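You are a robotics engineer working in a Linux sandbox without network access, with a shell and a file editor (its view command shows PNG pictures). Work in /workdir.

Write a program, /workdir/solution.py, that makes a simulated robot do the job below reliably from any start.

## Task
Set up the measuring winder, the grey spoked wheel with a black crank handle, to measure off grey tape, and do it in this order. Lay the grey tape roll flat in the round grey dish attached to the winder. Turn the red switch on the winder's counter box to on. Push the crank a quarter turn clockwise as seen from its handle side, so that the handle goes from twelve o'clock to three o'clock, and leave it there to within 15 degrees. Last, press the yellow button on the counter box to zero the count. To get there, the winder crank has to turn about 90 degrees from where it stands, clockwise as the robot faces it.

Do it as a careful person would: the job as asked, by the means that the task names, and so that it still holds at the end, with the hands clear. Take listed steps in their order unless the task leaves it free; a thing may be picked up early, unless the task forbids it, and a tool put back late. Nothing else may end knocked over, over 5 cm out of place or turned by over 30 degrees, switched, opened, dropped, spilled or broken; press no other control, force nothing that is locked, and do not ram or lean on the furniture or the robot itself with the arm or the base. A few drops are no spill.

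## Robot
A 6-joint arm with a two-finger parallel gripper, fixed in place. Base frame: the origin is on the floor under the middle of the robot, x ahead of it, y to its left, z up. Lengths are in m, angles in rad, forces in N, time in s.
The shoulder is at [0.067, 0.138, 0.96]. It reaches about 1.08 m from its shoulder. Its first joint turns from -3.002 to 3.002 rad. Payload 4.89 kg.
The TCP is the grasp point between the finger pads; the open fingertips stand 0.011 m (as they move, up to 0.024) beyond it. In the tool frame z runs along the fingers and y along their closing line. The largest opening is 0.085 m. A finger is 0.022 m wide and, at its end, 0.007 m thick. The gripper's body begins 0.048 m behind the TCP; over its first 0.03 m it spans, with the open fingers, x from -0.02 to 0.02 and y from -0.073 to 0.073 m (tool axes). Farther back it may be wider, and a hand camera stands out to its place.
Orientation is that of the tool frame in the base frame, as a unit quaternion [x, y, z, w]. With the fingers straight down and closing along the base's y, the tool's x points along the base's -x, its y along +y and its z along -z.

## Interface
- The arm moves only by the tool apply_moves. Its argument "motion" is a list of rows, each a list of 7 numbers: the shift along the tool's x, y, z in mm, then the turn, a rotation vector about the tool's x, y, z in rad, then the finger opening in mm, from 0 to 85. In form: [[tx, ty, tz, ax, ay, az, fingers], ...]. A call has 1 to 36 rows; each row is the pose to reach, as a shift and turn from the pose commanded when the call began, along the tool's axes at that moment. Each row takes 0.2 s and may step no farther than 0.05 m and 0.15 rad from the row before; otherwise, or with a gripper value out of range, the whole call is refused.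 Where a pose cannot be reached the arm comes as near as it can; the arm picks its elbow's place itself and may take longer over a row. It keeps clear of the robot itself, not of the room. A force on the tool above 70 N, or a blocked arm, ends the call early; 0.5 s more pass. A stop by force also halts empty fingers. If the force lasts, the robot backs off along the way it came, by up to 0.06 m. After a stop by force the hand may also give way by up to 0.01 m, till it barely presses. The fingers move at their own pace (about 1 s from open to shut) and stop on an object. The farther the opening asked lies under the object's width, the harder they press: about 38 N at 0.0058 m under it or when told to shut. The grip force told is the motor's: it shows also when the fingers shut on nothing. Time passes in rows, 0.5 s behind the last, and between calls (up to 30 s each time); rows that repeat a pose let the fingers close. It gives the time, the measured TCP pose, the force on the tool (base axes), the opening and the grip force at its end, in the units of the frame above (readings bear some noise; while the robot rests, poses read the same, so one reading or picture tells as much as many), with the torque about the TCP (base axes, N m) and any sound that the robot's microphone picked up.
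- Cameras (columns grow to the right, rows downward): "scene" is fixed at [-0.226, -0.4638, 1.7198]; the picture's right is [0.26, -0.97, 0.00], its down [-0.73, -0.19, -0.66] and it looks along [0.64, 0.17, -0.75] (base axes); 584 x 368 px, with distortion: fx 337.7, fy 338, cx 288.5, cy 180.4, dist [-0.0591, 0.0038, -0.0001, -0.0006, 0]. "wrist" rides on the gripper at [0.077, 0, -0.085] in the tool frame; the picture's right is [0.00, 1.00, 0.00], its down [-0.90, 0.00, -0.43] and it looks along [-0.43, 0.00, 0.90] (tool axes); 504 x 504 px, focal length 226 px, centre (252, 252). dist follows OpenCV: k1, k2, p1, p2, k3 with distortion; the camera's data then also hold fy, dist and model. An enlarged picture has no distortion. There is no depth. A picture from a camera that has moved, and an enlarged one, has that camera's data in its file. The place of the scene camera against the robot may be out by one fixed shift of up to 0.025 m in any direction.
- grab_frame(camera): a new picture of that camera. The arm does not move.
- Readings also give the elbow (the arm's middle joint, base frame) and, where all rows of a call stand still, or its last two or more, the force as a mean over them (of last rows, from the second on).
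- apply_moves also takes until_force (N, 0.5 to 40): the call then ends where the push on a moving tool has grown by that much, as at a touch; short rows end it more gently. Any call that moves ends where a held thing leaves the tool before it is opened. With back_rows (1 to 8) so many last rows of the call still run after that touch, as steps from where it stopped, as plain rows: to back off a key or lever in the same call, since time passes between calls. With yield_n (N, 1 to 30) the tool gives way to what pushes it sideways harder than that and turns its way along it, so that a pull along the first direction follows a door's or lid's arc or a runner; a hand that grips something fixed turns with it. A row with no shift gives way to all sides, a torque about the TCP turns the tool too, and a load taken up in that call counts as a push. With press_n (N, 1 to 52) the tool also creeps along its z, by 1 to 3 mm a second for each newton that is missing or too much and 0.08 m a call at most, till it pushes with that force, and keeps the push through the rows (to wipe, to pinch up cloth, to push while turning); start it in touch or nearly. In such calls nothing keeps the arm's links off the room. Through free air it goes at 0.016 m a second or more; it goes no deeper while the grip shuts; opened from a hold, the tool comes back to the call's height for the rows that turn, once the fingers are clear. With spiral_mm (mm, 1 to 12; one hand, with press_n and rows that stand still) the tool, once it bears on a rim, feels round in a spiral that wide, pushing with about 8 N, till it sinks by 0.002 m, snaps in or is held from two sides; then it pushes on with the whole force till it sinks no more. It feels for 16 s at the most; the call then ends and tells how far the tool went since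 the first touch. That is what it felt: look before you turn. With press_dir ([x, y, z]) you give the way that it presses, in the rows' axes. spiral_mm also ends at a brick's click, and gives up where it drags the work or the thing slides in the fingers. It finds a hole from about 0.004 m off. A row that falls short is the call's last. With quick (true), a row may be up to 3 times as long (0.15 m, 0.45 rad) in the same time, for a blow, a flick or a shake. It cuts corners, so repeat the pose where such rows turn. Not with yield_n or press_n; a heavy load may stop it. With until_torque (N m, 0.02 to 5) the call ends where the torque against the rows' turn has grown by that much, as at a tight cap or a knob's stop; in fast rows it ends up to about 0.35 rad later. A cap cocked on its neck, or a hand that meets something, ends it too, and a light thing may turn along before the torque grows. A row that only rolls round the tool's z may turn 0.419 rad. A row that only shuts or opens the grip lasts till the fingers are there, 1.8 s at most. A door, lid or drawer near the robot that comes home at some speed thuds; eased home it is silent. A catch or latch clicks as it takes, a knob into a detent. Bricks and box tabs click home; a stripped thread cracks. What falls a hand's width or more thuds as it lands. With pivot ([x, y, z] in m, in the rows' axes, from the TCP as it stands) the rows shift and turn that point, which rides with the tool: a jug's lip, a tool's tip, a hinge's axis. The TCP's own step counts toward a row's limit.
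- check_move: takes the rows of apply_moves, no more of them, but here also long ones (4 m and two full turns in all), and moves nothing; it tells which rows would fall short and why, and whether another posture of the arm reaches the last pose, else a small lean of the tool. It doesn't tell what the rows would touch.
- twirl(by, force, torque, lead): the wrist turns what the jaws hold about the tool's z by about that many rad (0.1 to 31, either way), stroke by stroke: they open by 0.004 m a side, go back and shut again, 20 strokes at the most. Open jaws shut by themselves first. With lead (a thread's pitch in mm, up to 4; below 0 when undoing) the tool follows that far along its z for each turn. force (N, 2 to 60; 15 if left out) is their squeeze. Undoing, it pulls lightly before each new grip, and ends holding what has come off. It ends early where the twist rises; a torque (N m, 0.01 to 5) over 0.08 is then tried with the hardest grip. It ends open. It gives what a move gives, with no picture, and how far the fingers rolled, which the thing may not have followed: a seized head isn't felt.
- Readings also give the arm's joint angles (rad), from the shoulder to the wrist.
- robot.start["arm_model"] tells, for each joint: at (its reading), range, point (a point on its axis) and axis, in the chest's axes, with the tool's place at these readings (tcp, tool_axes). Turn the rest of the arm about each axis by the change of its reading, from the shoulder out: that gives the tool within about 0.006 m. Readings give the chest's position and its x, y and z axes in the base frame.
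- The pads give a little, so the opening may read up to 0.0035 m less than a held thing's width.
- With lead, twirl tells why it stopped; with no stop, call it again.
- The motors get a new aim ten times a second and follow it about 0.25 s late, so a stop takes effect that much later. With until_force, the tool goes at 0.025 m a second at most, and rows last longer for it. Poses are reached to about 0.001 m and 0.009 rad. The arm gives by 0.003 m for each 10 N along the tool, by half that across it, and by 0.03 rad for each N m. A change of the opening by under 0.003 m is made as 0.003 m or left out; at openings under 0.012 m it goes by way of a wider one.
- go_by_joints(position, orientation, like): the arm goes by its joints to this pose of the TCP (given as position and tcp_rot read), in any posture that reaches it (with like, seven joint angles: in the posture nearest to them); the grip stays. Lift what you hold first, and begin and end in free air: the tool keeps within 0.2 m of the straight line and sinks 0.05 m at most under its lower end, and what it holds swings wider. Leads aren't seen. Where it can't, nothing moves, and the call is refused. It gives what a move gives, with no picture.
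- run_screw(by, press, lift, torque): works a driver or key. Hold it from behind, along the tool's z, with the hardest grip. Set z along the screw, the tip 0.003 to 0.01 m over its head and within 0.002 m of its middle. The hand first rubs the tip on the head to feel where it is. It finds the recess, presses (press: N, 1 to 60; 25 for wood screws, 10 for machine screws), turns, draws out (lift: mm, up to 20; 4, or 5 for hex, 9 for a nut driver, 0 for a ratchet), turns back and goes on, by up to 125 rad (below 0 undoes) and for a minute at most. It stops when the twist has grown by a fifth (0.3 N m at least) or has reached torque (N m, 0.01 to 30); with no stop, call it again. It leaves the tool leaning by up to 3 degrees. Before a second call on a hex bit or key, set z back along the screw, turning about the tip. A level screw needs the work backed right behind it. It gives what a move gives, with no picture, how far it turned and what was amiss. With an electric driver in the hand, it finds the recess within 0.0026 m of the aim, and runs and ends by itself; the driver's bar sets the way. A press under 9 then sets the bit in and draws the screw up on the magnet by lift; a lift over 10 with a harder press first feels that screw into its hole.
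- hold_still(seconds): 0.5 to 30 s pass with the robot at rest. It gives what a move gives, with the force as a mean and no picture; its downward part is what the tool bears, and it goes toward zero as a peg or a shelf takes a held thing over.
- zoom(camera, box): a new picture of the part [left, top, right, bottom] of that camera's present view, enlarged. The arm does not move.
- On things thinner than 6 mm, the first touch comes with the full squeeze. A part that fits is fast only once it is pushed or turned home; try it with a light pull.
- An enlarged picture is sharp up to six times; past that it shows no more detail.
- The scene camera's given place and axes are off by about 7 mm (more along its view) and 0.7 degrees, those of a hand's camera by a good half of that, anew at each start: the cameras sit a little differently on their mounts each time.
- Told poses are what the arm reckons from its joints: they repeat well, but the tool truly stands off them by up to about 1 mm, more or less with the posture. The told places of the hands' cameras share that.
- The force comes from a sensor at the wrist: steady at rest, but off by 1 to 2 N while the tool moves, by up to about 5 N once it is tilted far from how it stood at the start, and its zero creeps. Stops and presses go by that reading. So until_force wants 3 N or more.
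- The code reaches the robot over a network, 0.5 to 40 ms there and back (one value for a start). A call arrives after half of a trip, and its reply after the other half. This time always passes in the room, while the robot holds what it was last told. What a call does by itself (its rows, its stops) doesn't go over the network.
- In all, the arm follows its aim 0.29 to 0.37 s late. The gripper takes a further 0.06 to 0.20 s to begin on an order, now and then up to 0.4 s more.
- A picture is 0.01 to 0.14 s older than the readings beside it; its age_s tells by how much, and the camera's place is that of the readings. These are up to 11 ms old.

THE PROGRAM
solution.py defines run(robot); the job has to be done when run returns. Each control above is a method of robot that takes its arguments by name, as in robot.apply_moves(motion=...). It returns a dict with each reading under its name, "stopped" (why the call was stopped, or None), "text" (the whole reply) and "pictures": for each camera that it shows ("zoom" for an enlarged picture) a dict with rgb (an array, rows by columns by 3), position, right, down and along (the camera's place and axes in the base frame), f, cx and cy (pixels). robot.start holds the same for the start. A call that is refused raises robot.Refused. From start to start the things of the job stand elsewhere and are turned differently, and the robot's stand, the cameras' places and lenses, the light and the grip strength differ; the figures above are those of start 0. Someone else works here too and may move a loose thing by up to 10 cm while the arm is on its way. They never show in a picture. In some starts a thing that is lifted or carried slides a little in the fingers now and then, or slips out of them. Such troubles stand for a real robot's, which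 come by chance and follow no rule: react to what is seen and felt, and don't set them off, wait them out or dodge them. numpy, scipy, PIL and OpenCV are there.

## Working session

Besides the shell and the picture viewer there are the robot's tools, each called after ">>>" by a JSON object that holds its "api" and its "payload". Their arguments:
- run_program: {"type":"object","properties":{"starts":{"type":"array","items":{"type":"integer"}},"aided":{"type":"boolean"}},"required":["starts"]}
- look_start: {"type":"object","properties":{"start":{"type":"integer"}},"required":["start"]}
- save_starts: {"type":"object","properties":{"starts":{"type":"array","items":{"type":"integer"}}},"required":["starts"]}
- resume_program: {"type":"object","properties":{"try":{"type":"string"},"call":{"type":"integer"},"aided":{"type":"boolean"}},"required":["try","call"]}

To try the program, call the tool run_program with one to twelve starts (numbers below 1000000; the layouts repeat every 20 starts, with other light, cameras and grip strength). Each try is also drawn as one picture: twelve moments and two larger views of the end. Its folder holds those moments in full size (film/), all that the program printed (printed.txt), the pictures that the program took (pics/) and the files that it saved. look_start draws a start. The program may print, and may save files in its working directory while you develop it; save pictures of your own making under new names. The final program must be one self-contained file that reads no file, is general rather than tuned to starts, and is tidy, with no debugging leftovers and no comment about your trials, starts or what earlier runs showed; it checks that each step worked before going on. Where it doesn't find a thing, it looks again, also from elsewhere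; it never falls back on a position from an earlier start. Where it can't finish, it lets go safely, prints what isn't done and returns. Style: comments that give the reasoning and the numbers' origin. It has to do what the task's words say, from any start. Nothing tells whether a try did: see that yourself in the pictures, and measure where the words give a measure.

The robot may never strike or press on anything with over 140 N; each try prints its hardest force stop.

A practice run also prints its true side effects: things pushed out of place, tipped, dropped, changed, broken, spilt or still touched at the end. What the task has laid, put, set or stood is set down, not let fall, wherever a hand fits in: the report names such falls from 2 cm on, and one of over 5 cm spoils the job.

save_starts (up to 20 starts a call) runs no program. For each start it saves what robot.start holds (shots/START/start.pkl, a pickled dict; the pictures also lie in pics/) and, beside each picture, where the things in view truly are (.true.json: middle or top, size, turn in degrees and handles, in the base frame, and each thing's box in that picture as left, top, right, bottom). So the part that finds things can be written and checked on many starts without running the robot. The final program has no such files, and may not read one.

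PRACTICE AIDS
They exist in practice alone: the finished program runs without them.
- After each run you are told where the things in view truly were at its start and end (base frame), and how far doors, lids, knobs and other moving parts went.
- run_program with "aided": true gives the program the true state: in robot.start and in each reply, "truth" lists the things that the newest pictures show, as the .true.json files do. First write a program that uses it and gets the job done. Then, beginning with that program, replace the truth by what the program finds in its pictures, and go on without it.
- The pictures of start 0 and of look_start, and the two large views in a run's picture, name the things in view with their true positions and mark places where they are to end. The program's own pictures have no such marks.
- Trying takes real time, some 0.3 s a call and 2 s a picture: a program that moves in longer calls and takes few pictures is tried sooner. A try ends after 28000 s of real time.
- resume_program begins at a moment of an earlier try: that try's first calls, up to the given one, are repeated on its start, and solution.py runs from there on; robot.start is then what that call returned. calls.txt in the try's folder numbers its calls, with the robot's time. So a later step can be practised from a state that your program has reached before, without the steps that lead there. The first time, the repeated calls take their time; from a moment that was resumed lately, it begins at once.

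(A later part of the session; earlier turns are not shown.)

```bash
cd /workdir && wc -l dev/main.py && sed -n 1,400p dev/main.py
```

```text
782 dev/main.py
"""Set up the measuring winder: roll into the dish, switch on, crank a quarter turn, zero the count.

Everything is found with the wrist camera. The dish, the red switch and the yellow button give the
winder's place; close looks at the counter box from several sides then refine that place together
with the error of the camera's mount. Each step is checked in a new picture before the next begins.

Winder frame: the origin is on the bench under the wheel's hub, x runs along the axle away from the
handle, y to the left as seen from the handle side, z up. A positive turn about x is clockwise from
the handle side. Lengths are in m, forces in N, angles in degrees.
"""
from functools import cached_property
from itertools import product

import cv2
import numpy as np
from scipy.optimize import least_squares
from scipy.spatial.transform import Rotation

X, Y, Z = np.eye(3)

# The winder's own dimensions in its frame, measured in pictures rectified onto each part.
HUB = np.array([0.0, 0.0, 0.220])
CRANK_RADIUS = 0.070
HANDLE_RADIUS = 0.011
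HANDLE_END_X, HANDLE_ROOT_X = -0.100, -0.032
DISH = np.array([0.060, -0.265, 0.005])             # middle of its floor
DISH_RADIUS, DISH_RIM_Z = 0.113, 0.018              # outside; the wall is 0.004 thick
SWITCH = np.array([-0.029, 0.205, 0.050])           # on its axis, where the blade meets the disc
BLADE_HEIGHT, BLADE_THICKNESS = 0.0185, 0.010
POINTER_RADIUS = 0.008                              # middle of the white stripe on the blade
SWITCH_OFF, SWITCH_ON = -35.0, 35.0                 # the stripe's angle from upright at the two stops
POINTER_ERROR = 7.0                                 # twice what slanting views misread that angle by
BUTTON = np.array([-0.031, 0.310, 0.030])           # middle of its face
BUTTON_HEIGHT, BUTTON_TRAVEL = 0.008, 0.004
DISPLAY = np.array([-0.022, 0.280, 0.052])
DISPLAY_HALF = (0.032, 0.009)
PANEL = (SWITCH + BUTTON) / 2
ROLL_INNER, ROLL_OUTER, ROLL_HEIGHT = 0.033, 0.0495, 0.048

# The gripper, from the robot's description.
OPEN = 0.085
TIP_REACH = 0.024                                   # nearly shut fingertips stand this far beyond the TCP
TIP_CORNER = np.array([-0.011, 0.0, TIP_REACH])     # the tip's edge that leads when the tool slants down
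WALL_OPENING = 0.050                                # 0.016 of play on either side of the roll's wall
BLADE_OPENING = 0.030                               # 0.010 of play on either side of the switch's blade

# The hand travels along an aisle 0.1 before the crank handle's end, high over the things on the bench.
AISLE_X, TRAVEL_Z = -0.20, 0.30


class Setback(Exception):
    """A step did not go as planned; the message says what was seen or felt."""


def turn(axis, degrees):
    return Rotation.from_rotvec(np.radians(degrees) * np.asarray(axis)).as_matrix()


def slant(pitch, yaw=0.0, roll=0.0):
    """Tool axes with the fingers along x, dipped by pitch. Without roll the camera is on the lower
    or robot's side, which keeps the last joint in the middle of its range."""
    return turn(Z, yaw) @ turn(Y, 90.0 + pitch) @ turn(Z, roll)


def clock(angle):
    """Unit vector across the winder's x, turned clockwise from upright."""
    return turn(X, angle) @ Z


def clock_angle(offset):
    return float(np.degrees(np.arctan2(-offset[1], offset[2])))


def arc(start, end):
    """Angles from after `start` to `end`, in rows of at most 3 degrees."""
    return np.linspace(start, end, int(abs(end - start) / 3) + 2)[1:]


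class Frame:
    """An upright frame placed in the base frame by x, y, z and yaw."""

    def __init__(self, pose):
        self.pose = np.array(pose, float)
        self.origin, self.axes = self.pose[:3], turn(Z, self.pose[3])

    def to_base(self, points):
        return np.asarray(points) @ self.axes.T + self.origin

    def from_base(self, points):
        return (np.asarray(points) - self.origin) @ self.axes


BASE = Frame([0, 0, 0, 0])


# ---------------------------------------------------------------------------------------- pictures

class View:
    """A wrist picture seen from a frame, with the camera's told pose corrected by the mount error
    (a shift and a rotation vector in the camera's own axes)."""

    def __init__(self, picture, frame, mount):
        told = np.column_stack([picture["right"], picture["down"], picture["along"]])
        self.picture = picture
        self.eye = frame.from_base(picture["position"] + told @ mount[:3])
        self.axes = frame.axes.T @ told @ Rotation.from_rotvec(mount[3:]).as_matrix()
        self.f = picture["f"]
        self.centre = np.array([picture["cx"], picture["cy"]]) - 0.5     # as array indices

    @cached_property
    def rgb(self):
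        return self.picture["rgb"].astype(np.float32)

    def project(self, points):
        local = (np.asarray(points) - self.eye) @ self.axes
        return self.centre + self.f * local[..., :2] / np.maximum(local[..., 2:], 1e-4)

    def hit(self, pixels, axis, level):
        """Where the pixels' rays meet the plane on which coordinate `axis` equals `level`."""
        flat = (np.asarray(pixels) - self.centre) / self.f
        rays = np.concatenate([flat, np.ones_like(flat[..., :1])], axis=-1) @ self.axes.T
        return self.eye + rays * ((level - self.eye[axis]) / rays[..., axis])[..., None]

    def rectify(self, middle, across, down, half, cell):
        """The picture laid onto a plane in true scale (black where unseen), and each cell's place."""
        u, v = (cell * np.arange(-round(h / cell), round(h / cell) + 1) for h in np.broadcast_to(half, 2))
        places = middle + u[None, :, None] * across + v[:, None, None] * down
        pixels = np.clip(self.project(places), -9, 9999).astype(np.float32)
        return cv2.remap(self.rgb, pixels, None, cv2.INTER_LINEAR), places


def colour_mask(rgb, name):
    """Colour classes by red/green and blue/green, which exposure leaves alone. The bounds leave room
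    for a cast of 15 % about the bench (0.6, 0.8), grey (1, 1), switch (3.7, 0.8), button (1.2, 0.25)."""
    (r_low, r_high), (b_low, b_high), darkest = {
        "green": ((0.0, 0.76), (0.5, 1.0), 25),
        "grey": ((0.80, 1.20), (0.84, 1.25), 60),
        "red": ((2.1, 999), (0.5, 1.6), 50),
        "yellow": ((0.98, 1.45), (0.0, 0.50), 70),
    }[name]
    r, g, b = np.moveaxis(rgb + 1.0, -1, 0)
    return (r > r_low * g) & (r < r_high * g) & (b > b_low * g) & (b < b_high * g) & (np.maximum(r, g) > darkest)


def blobs(mask, least):
    """The pixels (column, row) of each connected patch of at least that area, largest first."""
    _, labels, stats, _ = cv2.connectedComponentsWithStats(mask.astype(np.uint8))
    areas = stats[:, cv2.CC_STAT_AREA]
    return [np.argwhere(labels == i)[:, ::-1] for i in np.argsort(-areas) if i > 0 and areas[i] >= least]


def ring_mean(image, inner, outer, cell):
    """At each cell of a rectified image, the mean over the ring between two radii."""
    n = int(outer / cell)
    radius = cell * np.hypot(*np.mgrid[-n:n + 1, -n:n + 1])
    kernel = ((radius >= inner) & (radius <= outer)).astype(np.float32)
    return cv2.filter2D(image.astype(np.float32), -1, kernel / kernel.sum(), borderType=cv2.BORDER_CONSTANT)


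def peak(score, places):
    """The best score and its place, averaged over the cells next to it that score nearly as well."""
    best = places[np.unravel_index(np.argmax(score), score.shape)]
    top = (score >= score.max() - 0.02) & (np.linalg.norm(places - best, axis=-1) < 0.01)
    return float(score.max()), places[top].mean(axis=0)


def peaks(score, places, apart, count):
    """So many peaks, best first and at least that far apart."""
    found = []
    for _ in range(count):
        found.append(peak(score, places))
        score = np.where(np.linalg.norm(places - found[-1][1], axis=-1) < apart, -1, score)
    return found


def find_dishes(view):
    """The three places that look most like the dish, an evenly grey disc ringed by green bench. Its
    size in the picture tells its height, so all heights that a bench may have are tried."""
    cell, found, dishes = 0.005, [], []
    for height in np.arange(0.62, 1.0, 0.025):
        rgb, places = view.rectify(view.hit(view.centre, 2, height), X, Y, 0.7, cell)
        grey = ring_mean(colour_mask(rgb, "grey"), 0, DISH_RADIUS, cell)
        green = ring_mean(colour_mask(rgb, "green"), DISH_RADIUS + cell, DISH_RADIUS + 0.025, cell)
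        # The tone's variance is about 0.01 over the dish, and 0.3 over a black and white reel.
        tone = np.log(rgb.mean(axis=2) + 10)
        variance = ring_mean(tone ** 2, 0, DISH_RADIUS, cell) - ring_mean(tone, 0, DISH_RADIUS, cell) ** 2
        found += peaks(grey * green * np.exp(-variance / 0.3), places, DISH_RADIUS, 3)
    for score, place in sorted(found, key=lambda item: -item[0]):
        again = any(np.linalg.norm(view.hit(view.project(place), 2, dish[2]) - dish) < DISH_RADIUS for dish in dishes)
        if score > 0.4 and not again:                # its bracket and the wheel may hide half the ring
            dishes.append(place)
    return dishes[:3]


def fit_winder(sightings, guess):
    """The winder's frame and the camera's mount error that explain the sightings best, and the worst
    misfit in standard errors. A sighting is (picture, point of the winder, pixel, standard error in m)."""
    def misfits(values):
        frame, mount, rows = Frame(values[:4]), values[4:], []
        for picture, point, pixel, error in sightings:
            view = View(picture, frame, mount)
            rows.append((view.project(point) - pixel) * np.linalg.norm(point - view.eye) / view.f / error)
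        # The mount is described as off by some 4 mm and 0.4 degrees.
        return np.concatenate(rows + [mount[:3] / 0.004, mount[3:] / 0.007])

    fit = least_squares(misfits, np.r_[guess.pose, np.zeros(6)], x_scale=np.r_[1, 1, 1, 100, np.ones(6)])
    return Frame(fit.x[:4]), fit.x[4:], float(np.abs(fit.fun[:-6]).max())


def find_winder(view):
    """A first frame from one distant picture: the dish, a red and a yellow spot have to stand to each
    other as they do on the winder. Gives None where no such three are seen."""
    dish_middle = np.array([DISH[0], DISH[1], DISH_RIM_Z / 2])
    switch_middle = SWITCH - X * BLADE_HEIGHT / 3
    span = switch_middle - dish_middle
    reds, yellows = ([b.mean(axis=0) for b in blobs(colour_mask(view.rgb, name), 3) if len(b) < 400]
                     for name in ("red", "yellow"))
    found = []
    for dish, red in product(find_dishes(view), reds):
        seen = view.hit(red, 2, dish[2] + span[2]) - dish
        if abs(np.linalg.norm(seen) / np.linalg.norm(span) - 1) > 0.2:
            continue
        yaw = np.degrees(np.arctan2(seen[1], seen[0]) - np.arctan2(span[1], span[0]))
        guess = Frame([*(dish - turn(Z, yaw) @ dish_middle), yaw])
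        for yellow in yellows:
            if np.linalg.norm(view.hit(yellow, 2, guess.origin[2] + BUTTON[2]) - guess.to_base(BUTTON)) < 0.1:
                frame, _, misfit = fit_winder([(view.picture, dish_middle, view.project(dish), 0.005),
                                               (view.picture, switch_middle, red, 0.005),
                                               (view.picture, BUTTON, yellow, 0.005)], guess)
                found.append((misfit, frame))
    misfit, frame = min(found, key=lambda item: item[0], default=(np.inf, None))
    return frame if misfit < 2.5 else None


def find_spot(view, name, point, size):
    """The pixels of the patch of that colour and about that size which lies nearest to a point."""
    scale = view.f / np.linalg.norm(point - view.eye)
    area = (size * scale) ** 2
    patches = [b for b in blobs(colour_mask(view.rgb, name), 0.3 * area) if len(b) < 3 * area]
    offsets = [np.linalg.norm(b.mean(axis=0) - view.project(point)) / scale for b in patches]
    return patches[int(np.argmin(offsets))] if patches and min(offsets) < 0.04 else None


def find_pointer(view):
    """The white stripe on the red switch: its middle pixel and its angle from upright, or None."""
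    knob = find_spot(view, "red", SWITCH - X * BLADE_HEIGHT / 2, 0.026)
    if knob is None:
        return None
    rgb = view.rgb
    outline = cv2.fillConvexPoly(np.zeros(rgb.shape[:2], np.uint8), cv2.convexHull(knob.astype(np.int32)), 1)
    # The stripe's blue is about as bright as the knob's red; the knob's own blue is a quarter of that.
    stripes = blobs((outline > 0) & (rgb[..., 2] > 0.8 * np.median(rgb[knob[:, 1], knob[:, 0], 0])), 20)
    if not stripes:
        return None
    spread, axes = np.linalg.eigh(np.cov(view.hit(stripes[0], 0, SWITCH[0] - BLADE_HEIGHT)[:, 1:].T))
    if spread[1] < 4 * spread[0]:                    # it is over four times as long as wide
        return None
    angle = clock_angle([0, *axes[:, 1] * np.sign(axes[1, 1])])
    # Where it reads as off, the switch's stop is the surer figure.
    return stripes[0].mean(axis=0), SWITCH_OFF if abs(angle - SWITCH_OFF) < POINTER_ERROR else angle


def read_display(view):
    """Whether the counter's display is lit, and whether it shows 0.00."""
    cell = 0.0002
    rgb, _ = view.rectify(DISPLAY, -Y, -Z, DISPLAY_HALF, cell)
    red = cv2.GaussianBlur(rgb[..., 0], (0, 0), 1)
    dark, bright = np.percentile(red, [10, 95])
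    if bright - dark < 80:
        return False, False
    # Of all digits only a nought encloses a hole that is more than half as tall as itself.
    ink = red > dark + 0.7 * (bright - dark)
    glyphs = blobs(ink, 200)
    height = max((np.ptp(b[:, 1]) for b in glyphs), default=np.inf)
    holes = [b for b in blobs(~ink, 50)[1:] if 0.5 * height < np.ptp(b[:, 1]) < height]
    return True, len(holes) >= 3


def find_handle(view):
    """The crank's angle from twelve o'clock, from the black handle's two ends, or None."""
    cell, shade = 0.001, 0
    for x, weight in ((HANDLE_ROOT_X, 0.3), (HANDLE_END_X, 0.7)):
        rgb, places = view.rectify(HUB + x * X, Y, Z, CRANK_RADIUS + 0.04, cell)
        light = rgb.mean(axis=2)
        shade = shade - weight * np.log(np.where(light > 0, light, 128) + 5)
    score = (ring_mean(shade, 0, HANDLE_RADIUS, cell)
             - ring_mean(shade, HANDLE_RADIUS + cell, HANDLE_RADIUS + 0.005, cell))
    on_circle = np.abs(np.linalg.norm((places - HUB)[..., 1:], axis=-1) - CRANK_RADIUS) < 0.008
    contrast, place = peak(np.where(on_circle, score, -9), places)
    if contrast < 0.4:                               # log ratio; black against the wheel gives about 1
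        return None
    return clock_angle(place - HUB)


def match_roll(view, middle, axes, reach, cell, margin):
    """For each place in the plane through `middle` along the first two axes, how much it looks like
    the middle of the roll's top face (0 to 1), and those places.

    That face is an evenly grey ring; `margin` inside and outside of it the colour differs, be it
    bench, shaded wall or cream core. So the roll is found in the grey dish as well as on the bench."""
    border = int(np.ceil((ROLL_OUTER + margin) / cell))
    rgb, places = view.rectify(middle, axes[:, 0], axes[:, 1], reach + border * cell, cell)
    tone = np.log(cv2.GaussianBlur(rgb, (0, 0), 0.7) + 10)
    size, count = len(tone) - 2 * border, 24

    def ring(radius):
        for angle in np.arange(count) * 2 * np.pi / count:
            row, column = (border + int(round(radius / cell * t)) for t in (np.sin(angle), np.cos(angle)))
            yield tone[row:row + size, column:column + size]

    def unlike(radius, step):
        return sum(np.minimum(np.abs(t - top).max(axis=2) / step, 1) ** 2 for t in ring(radius)) / count

    top = np.median(list(ring((ROLL_INNER + ROLL_OUTER) / 2)), axis=0)
    even = 1 - (unlike(ROLL_INNER + margin, 0.2) + unlike(ROLL_OUTER - margin, 0.2)) / 2
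    edged = (unlike(ROLL_INNER - margin, 0.12) + unlike(ROLL_OUTER + margin, 0.12)) / 2
    return even * edged * colour_mask(np.exp(top) - 10, "grey"), places[border:-border, border:-border]


def find_roll(view, near, reach):
    """The point one roll's height under the middle of the roll's top, within `reach` of a place, or
    None. The roll may lie on the bench, in the dish or on a reel (0.016 thick), or lean on an edge."""
    level = np.eye(3)
    lies = [(lift, level) for lift in (0.0, 0.005, 0.010, 0.016)]
    lies += [(0.001 * tilt - 0.002, turn(turn(Z, way) @ X, tilt)) for tilt in (12, 20) for way in range(0, 360, 45)]
    rough, places = match_roll(view, np.array([near[0], near[1], ROLL_HEIGHT + 0.005]), level, reach, 0.003, 0.005)
    found = []
    for _, place in peaks(rough, places, ROLL_OUTER, 3):
        for lift, axes in lies:
            middle = view.hit(view.project(place), 2, ROLL_HEIGHT + lift)
            score, top = peak(*match_roll(view, middle, axes, 0.010, 0.001, 0.0025))
            found.append((score - 0.03 * (axes is not level), top))      # in doubt it lies flat
        if max(score for score, _ in found) > 0.85:
            break
    score, top = max(found, key=lambda item: item[0])
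    return top - ROLL_HEIGHT * Z if score > 0.68 else None


# ------------------------------------------------------------------------------------------ motion

class Arm:
    """Moves the tool and takes pictures, with all poses given in `frame`."""

    def __init__(self, robot):
        self.robot, self.frame, self.mount = robot, BASE, np.zeros(6)
        self.reading, self.opening = robot.start, OPEN
        self.rebase()
        # The camera's pose on the tool, to aim it.
        first = self.view(robot.start["pictures"]["wrist"])
        self.camera_at, self.camera_axes = (first.eye - self.position) @ self.axes, self.axes.T @ first.axes

    @property
    def position(self):
        return self.frame.from_base(self.reading["position"])

    @property
    def axes(self):
        return self.frame.axes.T @ Rotation.from_quat(self.reading["tcp_rot"]).as_matrix()

    @property
    def width(self):
        return self.reading["width"]

    def rebase(self):
        """Take the measured pose as the commanded one. That is true in free air and after a stop;
        under load the arm gives way, and the command is carried along instead."""
        self.aim = np.array(self.reading["position"]), Rotation.from_quat(self.reading["tcp_rot"]).as_matrix()

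    def rows(self, poses):
        """The poses as the robot takes them: shifts in mm and turns from the commanded pose."""
        start, start_axes = self.aim
        return [[*(1000 * (self.frame.to_base(position) - start) @ start_axes).tolist(),
                 *Rotation.from_matrix(start_axes.T @ self.frame.axes @ axes).as_rotvec().tolist(),
                 1000 * self.opening] for position, axes in poses]

    def reaches(self, poses):
        return "every row is in reach" in self.robot.check_move(motion=self.rows(poses))["text"]

    def follow(self, poses, **options):
        """Go through the poses, one a row. Gives the reason if the robot stopped early."""
        for first in range(0, len(poses), 36):
            part = poses[first:first + 36]
            self.reading = self.robot.apply_moves(motion=self.rows(part), **options)
            if self.reading["stopped"]:
                self.rebase()
                return self.reading["stopped"]
            self.aim = self.frame.to_base(part[-1][0]), self.frame.axes @ part[-1][1]
        return None

    def line(self, position, axes=None, step=0.035):
        """Rows from the commanded pose straight to another, within the row limits of 0.05 m, 0.15 rad."""
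        start, start_axes = self.frame.from_base(self.aim[0]), self.frame.axes.T @ self.aim[1]
        shift = np.asarray(position) - start
        twist = np.zeros(3) if axes is None else Rotation.from_matrix(start_axes.T @ axes).as_rotvec()
        count = int(max(np.linalg.norm(shift) / step, np.linalg.norm(twist) / 0.12)) + 1
        return [(start + shift * t, start_axes @ Rotation.from_rotvec(twist * t).as_matrix())
                for t in np.arange(1, count + 1) / count]

    def approach(self, position, axes=None, step=0.035):
        """Go through free air as near to a pose as the arm can, which is enough for a look."""
```

```bash
cd /workdir && sed -n 400,800p dev/main.py
```

```text
        """Go through free air as near to a pose as the arm can, which is enough for a look."""
        stopped = self.follow(self.line(position, axes, step))
        self.rebase()
        if stopped:
            raise Setback(f"the hand was stopped ({stopped})")

    def move(self, position, axes=None, step=0.035):
        """A move through free air, which has to arrive."""
        self.approach(position, axes, step)
        if np.linalg.norm(self.position - position) > 0.01:
            raise Setback("a pose was out of the arm's reach")

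    def settle(self, position, axes):
        """Move, then take out the 1 to 2 mm that a long move gathers from the rounded tool axes."""
        self.move(position, axes)
        self.move(position, axes)

    def feel(self, position, force, step):
        """Go straight towards a position till the push has grown by `force`; true if it did."""
        return self.follow(self.line(position, step=step), until_force=force) is not None

    def grip(self, opening):
        self.opening = opening
        self.follow([(self.frame.from_base(self.aim[0]), self.frame.axes.T @ self.aim[1])])

    def point_camera(self, target, distance, axes, raised=12.0):
        """Put the target `raised` degrees above the picture's middle, clear of the fingers."""
        sight = axes @ self.camera_axes @ turn(X, raised) @ Z
        self.move(target - distance * sight - axes @ (self.camera_at + self.camera_axes @ self.mount[:3]), axes)

    def view(self, picture):
        return View(picture, self.frame, self.mount)

    def look(self):
        self.reading = self.robot.hold_still(seconds=0.5)         # pictures are older than their poses
        return self.view(self.robot.grab_frame(camera="wrist")["pictures"]["wrist"])

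    def look_closely(self):
        """An enlarged picture round the spot where point_camera puts its target by default."""
        self.reading = self.robot.hold_still(seconds=0.5)
        return self.view(self.robot.zoom(camera="wrist", box=[147, 99, 357, 309])["pictures"]["zoom"])

    def withdraw(self):
        """Leave the winder: back along the fingers, level out into the aisle, and up."""
        if self.frame is BASE:                       # not found yet, so the hand is still high up
            return
        self.rebase()
        if self.position[0] > AISLE_X + 0.005:
            self.move(self.position - 0.03 * self.axes[:, 2], step=0.02)
            self.move([min(self.position[0], AISLE_X), *self.position[1:]])
        self.move([*self.position[:2], max(self.position[2], TRAVEL_Z)])

    def travel(self, y, axes):
        """Go along the aisle with open fingers."""
        self.opening = OPEN
        self.move([AISLE_X, y, TRAVEL_Z], axes)


# ------------------------------------------------------------------------------------------- steps

def first_bearing(scene):
    """The fixed camera is aimed at the work, so the search begins where its axis comes down to the
    height of an ordinary bench."""
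    spot = scene["position"] + scene["along"] * (0.8 - scene["position"][2]) / scene["along"][2]
    return float(np.degrees(np.arctan2(spot[1], spot[0])))


def survey(arm, retries):
    """Look over the bench from above, bearing by bearing, till the winder is seen. Each retry begins
    with another view, so that a misleading one is not trusted twice."""
    radius, height = 0.52, 1.32                      # 0.18 over the wheel on an ordinary bench
    start = np.clip(first_bearing(arm.robot.start["pictures"]["scene"]), -50, 50)
    arm.frame = BASE
    views = [(0, 75), (-25, 75), (25, 75), (0, 90), (-50, 80), (50, 75), (90, 80)]
    for offset, pitch in views[retries:] + views[:retries]:
        # The robot's mast stands at its right rear and its head is at the height of the raised wrist.
        # So the hand swings out before it rises, and past 45 degrees to the right only the tool turns.
        now = np.degrees(np.arctan2(arm.position[1], arm.position[0]))
        bearing = np.clip(start + offset, -45, 90)
        for between in np.linspace(now, bearing, int(abs(bearing - now) / 45) + 2)[1:]:
            arm.approach(turn(Z, between) @ [radius, 0, arm.position[2]])
        arm.approach(turn(Z, bearing) @ [radius, 0, height], slant(pitch, start + offset))
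        frame = find_winder(arm.look())
        if frame is not None:
            return frame
    raise Setback("the winder was not seen")


def measure_winder(arm, retries):
    """Find the winder, then fix its frame and the camera's mount to about a millimetre. A mount error
    turns with the hand and the panel does not, so looks at different tool angles tell them apart."""
    arm.frame = survey(arm, retries)
    arm.move([AISLE_X, PANEL[1], arm.position[2]], slant(70))
    arm.travel(PANEL[1], slant(70))
    sightings = []
    looks = [(0.26, 65, 0, 0), (0.19, 72, 0, 0), (0.19, 58, 0, 40), (0.19, 58, -22, 0),
             (0.19, 45, 0, 0), (0.19, 58, 22, 0), (0.19, 58, 0, -40)]      # distance, pitch, yaw, roll
    for number, (distance, *angles) in enumerate(looks):
        if number == 2 and not sightings:
            break                                    # do not go lower at what is not confirmed
        arm.point_camera(PANEL, distance, slant(*angles))
        view = arm.look_closely()
        pointer, button = find_pointer(view), find_spot(view, "yellow", BUTTON, 0.016)
        if pointer is None or button is None:
            continue
        pixel, angle = pointer
        pair = [(view.picture, SWITCH - BLADE_HEIGHT * X + POINTER_RADIUS * clock(angle), pixel, 0.0003),
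                (view.picture, BUTTON + BUTTON_HEIGHT / 2 * X, button.mean(axis=0), 0.0003)]
        frame, mount, misfit = fit_winder(sightings + pair, arm.frame)
        if misfit < 4:
            sightings, arm.frame, arm.mount = sightings + pair, frame, mount
    if len(sightings) < 2 * 5:                       # five looks of the seven are enough
        raise Setback("the switch and the button were not seen well enough")


def search_roll(arm):
    """Look for the roll in front of the dish, then to both sides and farther back."""
    for y, pitch in ((DISH[1], 95), (DISH[1] - 0.2, 90), (0.0, 95), (DISH[1], 70), (0.25, 90)):
        arm.travel(y, slant(pitch))
        view = arm.look()
        place = find_roll(view, view.hit(view.centre, 2, 0.0), 0.45)
        if place is not None:
            return place
    raise Setback("the tape roll was not seen")


def carry_route(place):
    """The roll's way into the dish: low, its underside 0.02 over the rim, and never along the bench's
    edge, so that a slip does no harm. From the wheel's side it goes round by the front of the dish."""
    front = AISLE_X + ROLL_OUTER
    corners = [place[:2]]
    if place[1] > DISH[1] + 0.08:
        if place[0] > front:
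            corners.append((front, place[1]))
        corners.append((front, DISH[1]))
    return [np.array([x, y, DISH_RIM_Z + 0.02]) for x, y in corners + [DISH[:2]]]


def over(position):
    """Where the hand leaves the aisle to go down to a position."""
    return np.array([min(position[0], AISLE_X), position[1], TRAVEL_Z])


def choose_hold(arm, place):
    """The TCP's offset from the roll's place and the tool's axes for a grip on the roll's wall, since
    the roll is wider than the jaws. The tips go 0.027 down it and so stay above a reel or a rim.

    On the near wall the hand keeps away from the wheel and the bench's machines; the camera juts out
    0.1, to the side with the more room. Where the forearm would meet the robot's mast, the left wall
    is taken instead, with the wrist leaning outwards as far as it has to."""
    wall, up = (ROLL_INNER + ROLL_OUTER) / 2, (ROLL_HEIGHT - 0.027 + TIP_REACH) * Z
    holds = [(up - wall * X, slant(90, 90 if place[1] > DISH[1] - 0.1 else -90))]
    holds += [(up + wall * Y, slant(90 + lean)) for lean in (0, 12, 24)]
    # Closer looks will still shift the place a little, so a hold with 0.015 to spare all round is best.
    for spare, (offset, axes) in product((0.015, 0.0), holds):
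        around = [place + spare * (x * X + y * Y) for x, y in product((-1, 1), repeat=2)]
        way = [over(place + offset)] + [point + offset for point in [place + 0.12 * Z, *around, *carry_route(place)]]
        if arm.reaches([(point, axes) for point in way]):
            return offset, axes
    raise Setback("the tape roll lies out of the arm's reach")


def holds_roll(arm):
    """The wall is 0.017 thick, and up to 0.03 between the pads while the roll leans."""
    return arm.opening == 0 and 0.010 < arm.width < 0.034


def pick_roll(arm):
    """Grip the roll; gives its place and the hold's offset. Someone may move it meanwhile, so it is
    followed down to the last centimetres, and the hand only goes on while the looks agree."""
    place = search_roll(arm)
    offset, axes = choose_hold(arm, place)
    arm.move(over(place + offset), axes)
    for height, tolerance in ((0.12, 0.03), (0.06, 0.012)):      # at 0.06 the tips are 0.03 over the roll
        arm.move(place + offset + height * Z, axes)
        seen = find_roll(arm.look(), place, 0.05)
        if seen is None or np.linalg.norm((seen - place)[:2]) > tolerance:
            raise Setback("the tape roll is no longer where it was seen")
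        place = seen
    arm.grip(WALL_OPENING)
    arm.move(place + offset + 0.05 * Z, axes)
    if arm.feel(place + offset, force=6, step=0.004):
        raise Setback("the fingers met something on their way round the roll's wall")
    arm.grip(0.0)
    if not holds_roll(arm):
        raise Setback(f"the fingers shut to {arm.width:.3f} m, which is not the roll's wall")
    return place, offset


def carry_roll(arm, place, offset):
    for point in carry_route(place):
        arm.move(point + offset, step=0.015)
        if not holds_roll(arm):
            raise Setback("the tape roll slipped out of the fingers")


def set_down(arm):
    """Lower what is held till it bears, open, and lift the fingers out of it. The roll may have slid in
    the grip, so the way down is felt, at most till the fingertips are about to touch."""
    if holds_roll(arm):
        arm.feel([*arm.position[:2], DISH[2] + TIP_REACH + 0.004], force=5, step=0.002)
    arm.grip(max(arm.opening, WALL_OPENING))
    arm.move([*arm.position[:2], max(arm.position[2], 0.16)], step=0.02)


def lay_roll(arm, _):
    try:
        carry_roll(arm, *pick_roll(arm))
    finally:
        set_down(arm)
    arm.grip(OPEN)
    place = find_roll(arm.look(), DISH, 0.12)
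    # With its ring facing up and this near the middle, it cannot be resting on the rim.
    if place is None or np.linalg.norm((place - DISH)[:2]) > DISH_RADIUS - ROLL_OUTER - 0.02:
        raise Setback("the tape roll is not seen lying flat in the dish")


def read_panel(arm):
    """The switch's angle, whether the display is lit, and whether it shows zero."""
    arm.opening = OPEN
    for pitch, yaw in ((48, 0), (58, -15), (58, 15)):
        arm.point_camera(PANEL, 0.19, slant(pitch, yaw))
        view = arm.look_closely()
        pointer = find_pointer(view)
        if pointer is not None:
            return (pointer[1], *read_display(view))
    raise Setback("the switch's pointer was not seen")


def switch_pose(angle, back=0.0):
    """The tool on the switch's blade. The switch is only 0.05 over the bench, so the tool slants down
    by 50 degrees within the blade's plane, with the pads' leading corner 0.003 off the disc."""
    axes = turn(X, angle) @ slant(50)
    return SWITCH - 0.003 * X - axes @ (TIP_CORNER + back * Z), axes


def turn_blade(arm, start, end):
    """Grip the switch's blade, turn the hand about the switch's own axis, and let go."""
    arm.opening = BLADE_OPENING
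    arm.settle(*switch_pose(start, back=0.04))
    try:
        if arm.feel(switch_pose(start)[0], force=7, step=0.004):
            raise Setback("the fingers met something on their way round the switch")
        arm.grip(0.0)
        if abs(arm.width - BLADE_THICKNESS) > 0.005:
            raise Setback(f"the fingers shut to {arm.width:.3f} m, which is not the switch's blade")
        arm.follow([switch_pose(angle) for angle in arc(start, end)])
    finally:
        arm.grip(BLADE_OPENING)
        arm.rebase()
        arm.move(arm.position - 0.04 * arm.axes[:, 2], step=0.01)


def switch_on(arm, retries):
    arm.travel(PANEL[1], slant(60))
    angle, lit, _ = read_panel(arm)
    if not lit or angle < SWITCH_ON - POINTER_ERROR:
        # Aim a little past the stop to take up the give of arm and pads; more if that was not enough.
        turn_blade(arm, angle, SWITCH_ON + 1.5 + 2.5 * retries)
        angle, lit, _ = read_panel(arm)
    if not lit or angle < SWITCH_ON - POINTER_ERROR:
        raise Setback(f"the switch stands at {angle:.0f} degrees and the display is {'lit' if lit else 'dark'}")


def read_crank(arm, expected):
    """The crank's angle. Seen end on, the handle is a black disc before the pale wheel, so the camera
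    goes onto the handle's line, and again if the handle turns out to be elsewhere."""
    arm.opening = OPEN
    for distance in (0.18, 0.22, 0.20, 0.18):
        arm.point_camera(HUB + HANDLE_END_X * X + CRANK_RADIUS * clock(expected), distance, slant(25), raised=0)
        angle = find_handle(arm.look())
        if angle is not None:
            if abs(angle - expected) < 8:
                return angle
            expected = angle
    raise Setback("the crank's handle was not seen")


def crank_pose(angle, x=-0.085):
    """The tool along the axle with a finger before and behind the handle on its circle. At the default
    depth the pads lie along the handle's outer half and the palm stays 0.03 off its end."""
    return HUB + x * X + CRANK_RADIUS * clock(angle), turn(X, angle) @ slant(0)


def push_crank(arm, start, goal):
    """One finger pushes the handle round; the other goes ahead of it and would catch an overrun."""
    way = np.sign(goal - start)
    arm.opening = 2 * HANDLE_RADIUS + 0.012
    # Level and drawn back, the wrist is near a joint's limit, so the tool levels out only close in.
    position, axes = crank_pose(start, x=-0.145)
    arm.move(position, turn(Y, 10) @ axes)
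    arm.settle(*crank_pose(start, x=-0.130))
    aim = start
    try:
        if arm.feel(crank_pose(start)[0], force=7, step=0.004):
            raise Setback("the fingers met something on their way round the crank's handle")
        for _ in range(8):
            # The handle trails the measured TCP by the play between the pads. The arm gives under
            # the crank's brake, so what is still missing is added to the command till it is there.
            play = np.degrees((arm.width / 2 - HANDLE_RADIUS) / CRANK_RADIUS)
            missing = goal - (clock_angle(arm.position - HUB) - way * play)
            if way * missing < 1.0:
                break
            angles, aim = arc(aim, aim + missing), aim + missing
            # Leading the goal by 30 degrees would take some 60 N.
            if way * (aim - goal) > 30 or arm.follow([crank_pose(angle) for angle in angles]):
                raise Setback("the crank resists more than a hand crank should")
    finally:
        # Ease off till the finger is free before opening, then draw straight off the handle.
        rest = clock_angle(arm.position - HUB) - (0 if aim == start else 3 * way)
        arm.follow(arm.line(*crank_pose(rest, x=arm.position[0]), step=0.004))
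        arm.grip(0.070)
        position, axes = crank_pose(rest, x=-0.145)
        arm.move(position, turn(Y, 10) @ axes, step=0.01)


def turn_crank(arm, retries):
    goal, enough = 90.0, 6.0                         # well inside the 15 degrees allowed
    arm.travel(0.0, slant(40))
    angle = read_crank(arm, goal if retries else 0.0)
    if abs(angle - goal) > enough:
        push_crank(arm, angle, goal)
        angle = read_crank(arm, goal)
    if abs(angle - goal) > enough:
        raise Setback(f"the crank stands {angle:.0f} degrees from twelve o'clock")


def zero_count(arm, _):
    """Press the button along its axis with the shut fingertips, the tool slanting down so that hand
    and camera clear the bench."""
    axes = slant(50)
    touch = BUTTON - axes @ TIP_CORNER
    arm.travel(PANEL[1], slant(60))
    arm.grip(0.0)
    arm.move(touch - 0.03 * X + 0.02 * Z, axes)
    arm.settle(touch - 0.008 * X, axes)
    # Against the arm's give each 0.003 step adds some 8 N. The button is home when it is well in and
    # a step no longer moves it; 50 N is more than any button takes.
    unloaded = np.array(arm.reading["force"])
    for depth in np.arange(BUTTON_TRAVEL + 0.001, 0.025, 0.003):
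        before = arm.position[0]
        stopped = arm.follow(arm.line(touch + depth * X, step=0.002))
        home = arm.position[0] - before < 0.0005 and arm.position[0] - touch[0] > BUTTON_TRAVEL / 2
        if stopped or home or np.linalg.norm(arm.reading["force"] - unloaded) > 50:
            break
    arm.move(touch - 0.03 * X, step=0.01)
    arm.move(touch - 0.05 * X + 0.06 * Z)
    _, lit, zero = read_panel(arm)
    if not (lit and zero):
        raise Setback("the display does not show zero")


def attempt(arm, step, tries):
    """Run a step, afresh after a setback, and draw clear of the winder each time. True if it worked."""
    done = False
    for retries in range(tries):
        try:
            step(arm, retries)
            done = True
        except (Setback, arm.robot.Refused) as setback:
            print(f"Setback: {setback}.")
        try:
            arm.withdraw()
        except (Setback, arm.robot.Refused) as setback:
            print(f"Setback while withdrawing: {setback}.")
        if done:
            break
    return done


def run(robot):
    arm = Arm(robot)
    steps = [("find the winder", measure_winder, 3),
             ("lay the tape roll in the dish", lay_roll, 8),
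             ("turn the switch on", switch_on, 3),
             ("push the crank a quarter turn", turn_crank, 4),
             ("zero the count", zero_count, 3)]
    # The order is part of the job, so nothing is done after a step that failed.
    for index, (_, step, tries) in enumerate(steps):
        if not attempt(arm, step, tries):
            print("Not done: " + ", ".join(name for name, _, _ in steps[index:]) + ".")
            return
    print("The winder is set up.")
```

```bash
cd /workdir && cat dev/rep.sh; bash dev/rep.sh 019 | head -150
```

```text
#!/bin/bash
for d in runs/$1_*; do echo "$d hold $(grep -E "choose_hold" $d/log.txt | cut -c15- | tr -d ' \n') $(grep -E "^joints" $d/log.txt)"
echo "   looks ok $(grep -c 'find_pointer -35' $d/log.txt) misfit $(grep fit_winder $d/log.txt | tail -1 | sed 's/.*, //') $(grep -E "None|find_pointer [0-9]|find_handle|read_display" $d/log.txt | cut -c4-30 | sed 's/find_//;s/read_display//;s/\(\.[0-9]\)[0-9]*/\1/' | tr '\n' '|')"; grep -E "out of reach" $d/log.txt | cut -c1-170; done
runs/019_start20 hold (([-0.041,0.,0.045]),([0.,0.,-1.]))(([-0.041,0.,0.045]),([0.,0.,-1.]))(([-0.041,0.,0.045]),([0.,-0.,-1.])) joints [-1.74 -0.46 0. 1.26 1.27 0.9 -2.52] [-0.31 0.67 0. 2.68 4.6 2.33 1.77]
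   looks ok 8 misfit 1.0) roll None| (False, False)|pointer 32.0| (True, False)|handle 0.4|handle 89.4|pointer 33.2| (True, True)|
runs/019_start21 hold (([-0.041,0.,0.045]),([0.,0.,-1.])) joints [-1.48 -0.19 0. 0.7 1.09 0.96 -2.26] [-0.47 0.94 0. 2.4 4.36 2.24 1.71]
   looks ok 8 misfit 0.93) winder None| (False, False)|pointer 32.4| (True, False)|handle 0.2|handle 89.7|pointer 31.8| (True, True)|
runs/019_start22 hold (([-0.041,0.,0.045]),([0.,0.,-1.])) joints [-1.56 -0.46 0. 1.26 1.25 0.88 -2.31] [-0.31 0.67 0. 2.68 4.6 2.33 1.72]
   looks ok 8 misfit 1.15) winder None| (False, False)|pointer 31.7| (True, False)|handle 0.4|handle 89.5|pointer 32.8| (True, True)|
runs/019_start23 hold (([-0.041,0.,0.045]),([0.,0.,-1.])) joints [-1.48 -0.18 0. 0.73 1.18 0.99 -2.26] [-0.46 0.93 0. 2.41 4.37 2.24 1.79]
   looks ok 8 misfit 1.02)  (False, False)|pointer 33.1| (True, False)|handle 0.8|handle 90.4|pointer 33.2| (True, True)|
runs/019_start24 hold (([-0.041,0.,0.045]),([0.,-0.,-1.])) joints [-1.2 -0.34 0. 1.13 1.23 0.94 -0.69] [0.43 0.74 0. 2.61 4.53 2.31 1.74]
   looks ok 8 misfit 1.59)  (False, False)|pointer 32.9| (True, False)|handle 0.6|handle 90.8|pointer 32.0| (True, True)|
runs/019_start25 hold (([-0.041,0.,0.045]),([0.,-0.,-1.])) joints [-1.84 -0.48 0. 1.18 1.27 0.73 -1. ] [-0.4 0.71 0. 2.65 4.58 2.28 1.75]
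   looks ok 8 misfit 0.92)  (False, False)|pointer 31.3| (True, False)|handle 0.3|handle 89.5|pointer 33.6| (True, True)|
runs/019_start26 hold (([-0.041,0.,0.045]),([0.,-0.,-1.]))(([-0.041,0.,0.045]),([0.,-0.,-1.])) joints [-1.62 -0.15 0. 0.81 1.19 1.05 -1.16] [-0.39 0.9 0. 2.42 4.38 2.28 1.71]
   looks ok 8 misfit 0.89)  (False, False)|pointer 33.4| (True, False)|handle 0.4|handle 90.4|pointer 30.6| (True, True)|
runs/019_start27 hold (([-0.041,0.,0.045]),([0.,0.,-1.])) joints [-1.65 -0.29 0. 0.98 1.2 0.89 -2.43] [-0.44 0.82 0. 2.53 4.47 2.26 1.75]
   looks ok 8 misfit 0.67)  (False, False)|pointer 32.1| (True, False)|handle 0.4|handle 90.1|pointer 33.1| (True, True)|
runs/019_start28 hold (([-0.041,0.,0.045]),([0.,-0.,-1.]))(([-0.041,0.,0.045]),([0.,0.,-1.])) joints [-1.7 -0.46 0. 1.26 1.24 0.9 -2.44] [-0.32 0.68 0. 2.68 4.6 2.32 1.74]
   looks ok 8 misfit 0.95)  (False, False)|pointer 32.4| (True, False)|handle -0.2|handle 89.7|pointer 32.3| (True, True)|
runs/019_start29 hold (([0.,0.041,0.045]),([0.,0.,-1.]))(([0.,0.041,0.045]),([0.,0.,-1.]))(([0.,0.041,0.045]),([-0.41,0.,-0.91])) joints [-1.81 -0.45 0. 0.46 1.06 0.92 -1. ] [-0.31 0.98 0. 2.68 4.6 2.33 1.71]
   looks ok 8 misfit 0.98) roll None| (False, False)|pointer 32.7| (True, False)|handle 0.4|handle 90.0|pointer 31.8| (True, True)|
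runs/019_start30 hold (([-0.041,0.,0.045]),([0.,-0.,-1.])) joints [-1.81 -0.48 0. 1.2 1.42 0.77 -1.15] [-0.4 0.71 0. 2.66 4.59 2.28 1.74]
   looks ok 8 misfit 1.07)  (False, False)|pointer 32.5| (True, False)|handle -0.0|handle 90.8|pointer 31.6| (True, True)|
runs/019_start31 hold (([-0.041,0.,0.045]),([0.,0.,-1.])) joints [-1.55 -0.45 0. 1.25 1.31 0.9 -2.31] [-0.32 0.67 0. 2.67 4.6 2.32 1.72]
   looks ok 8 misfit 1.02)  (False, False)|pointer 32.1| (True, False)|handle 0.4|handle 89.5|pointer 33.0| (True, True)|
```

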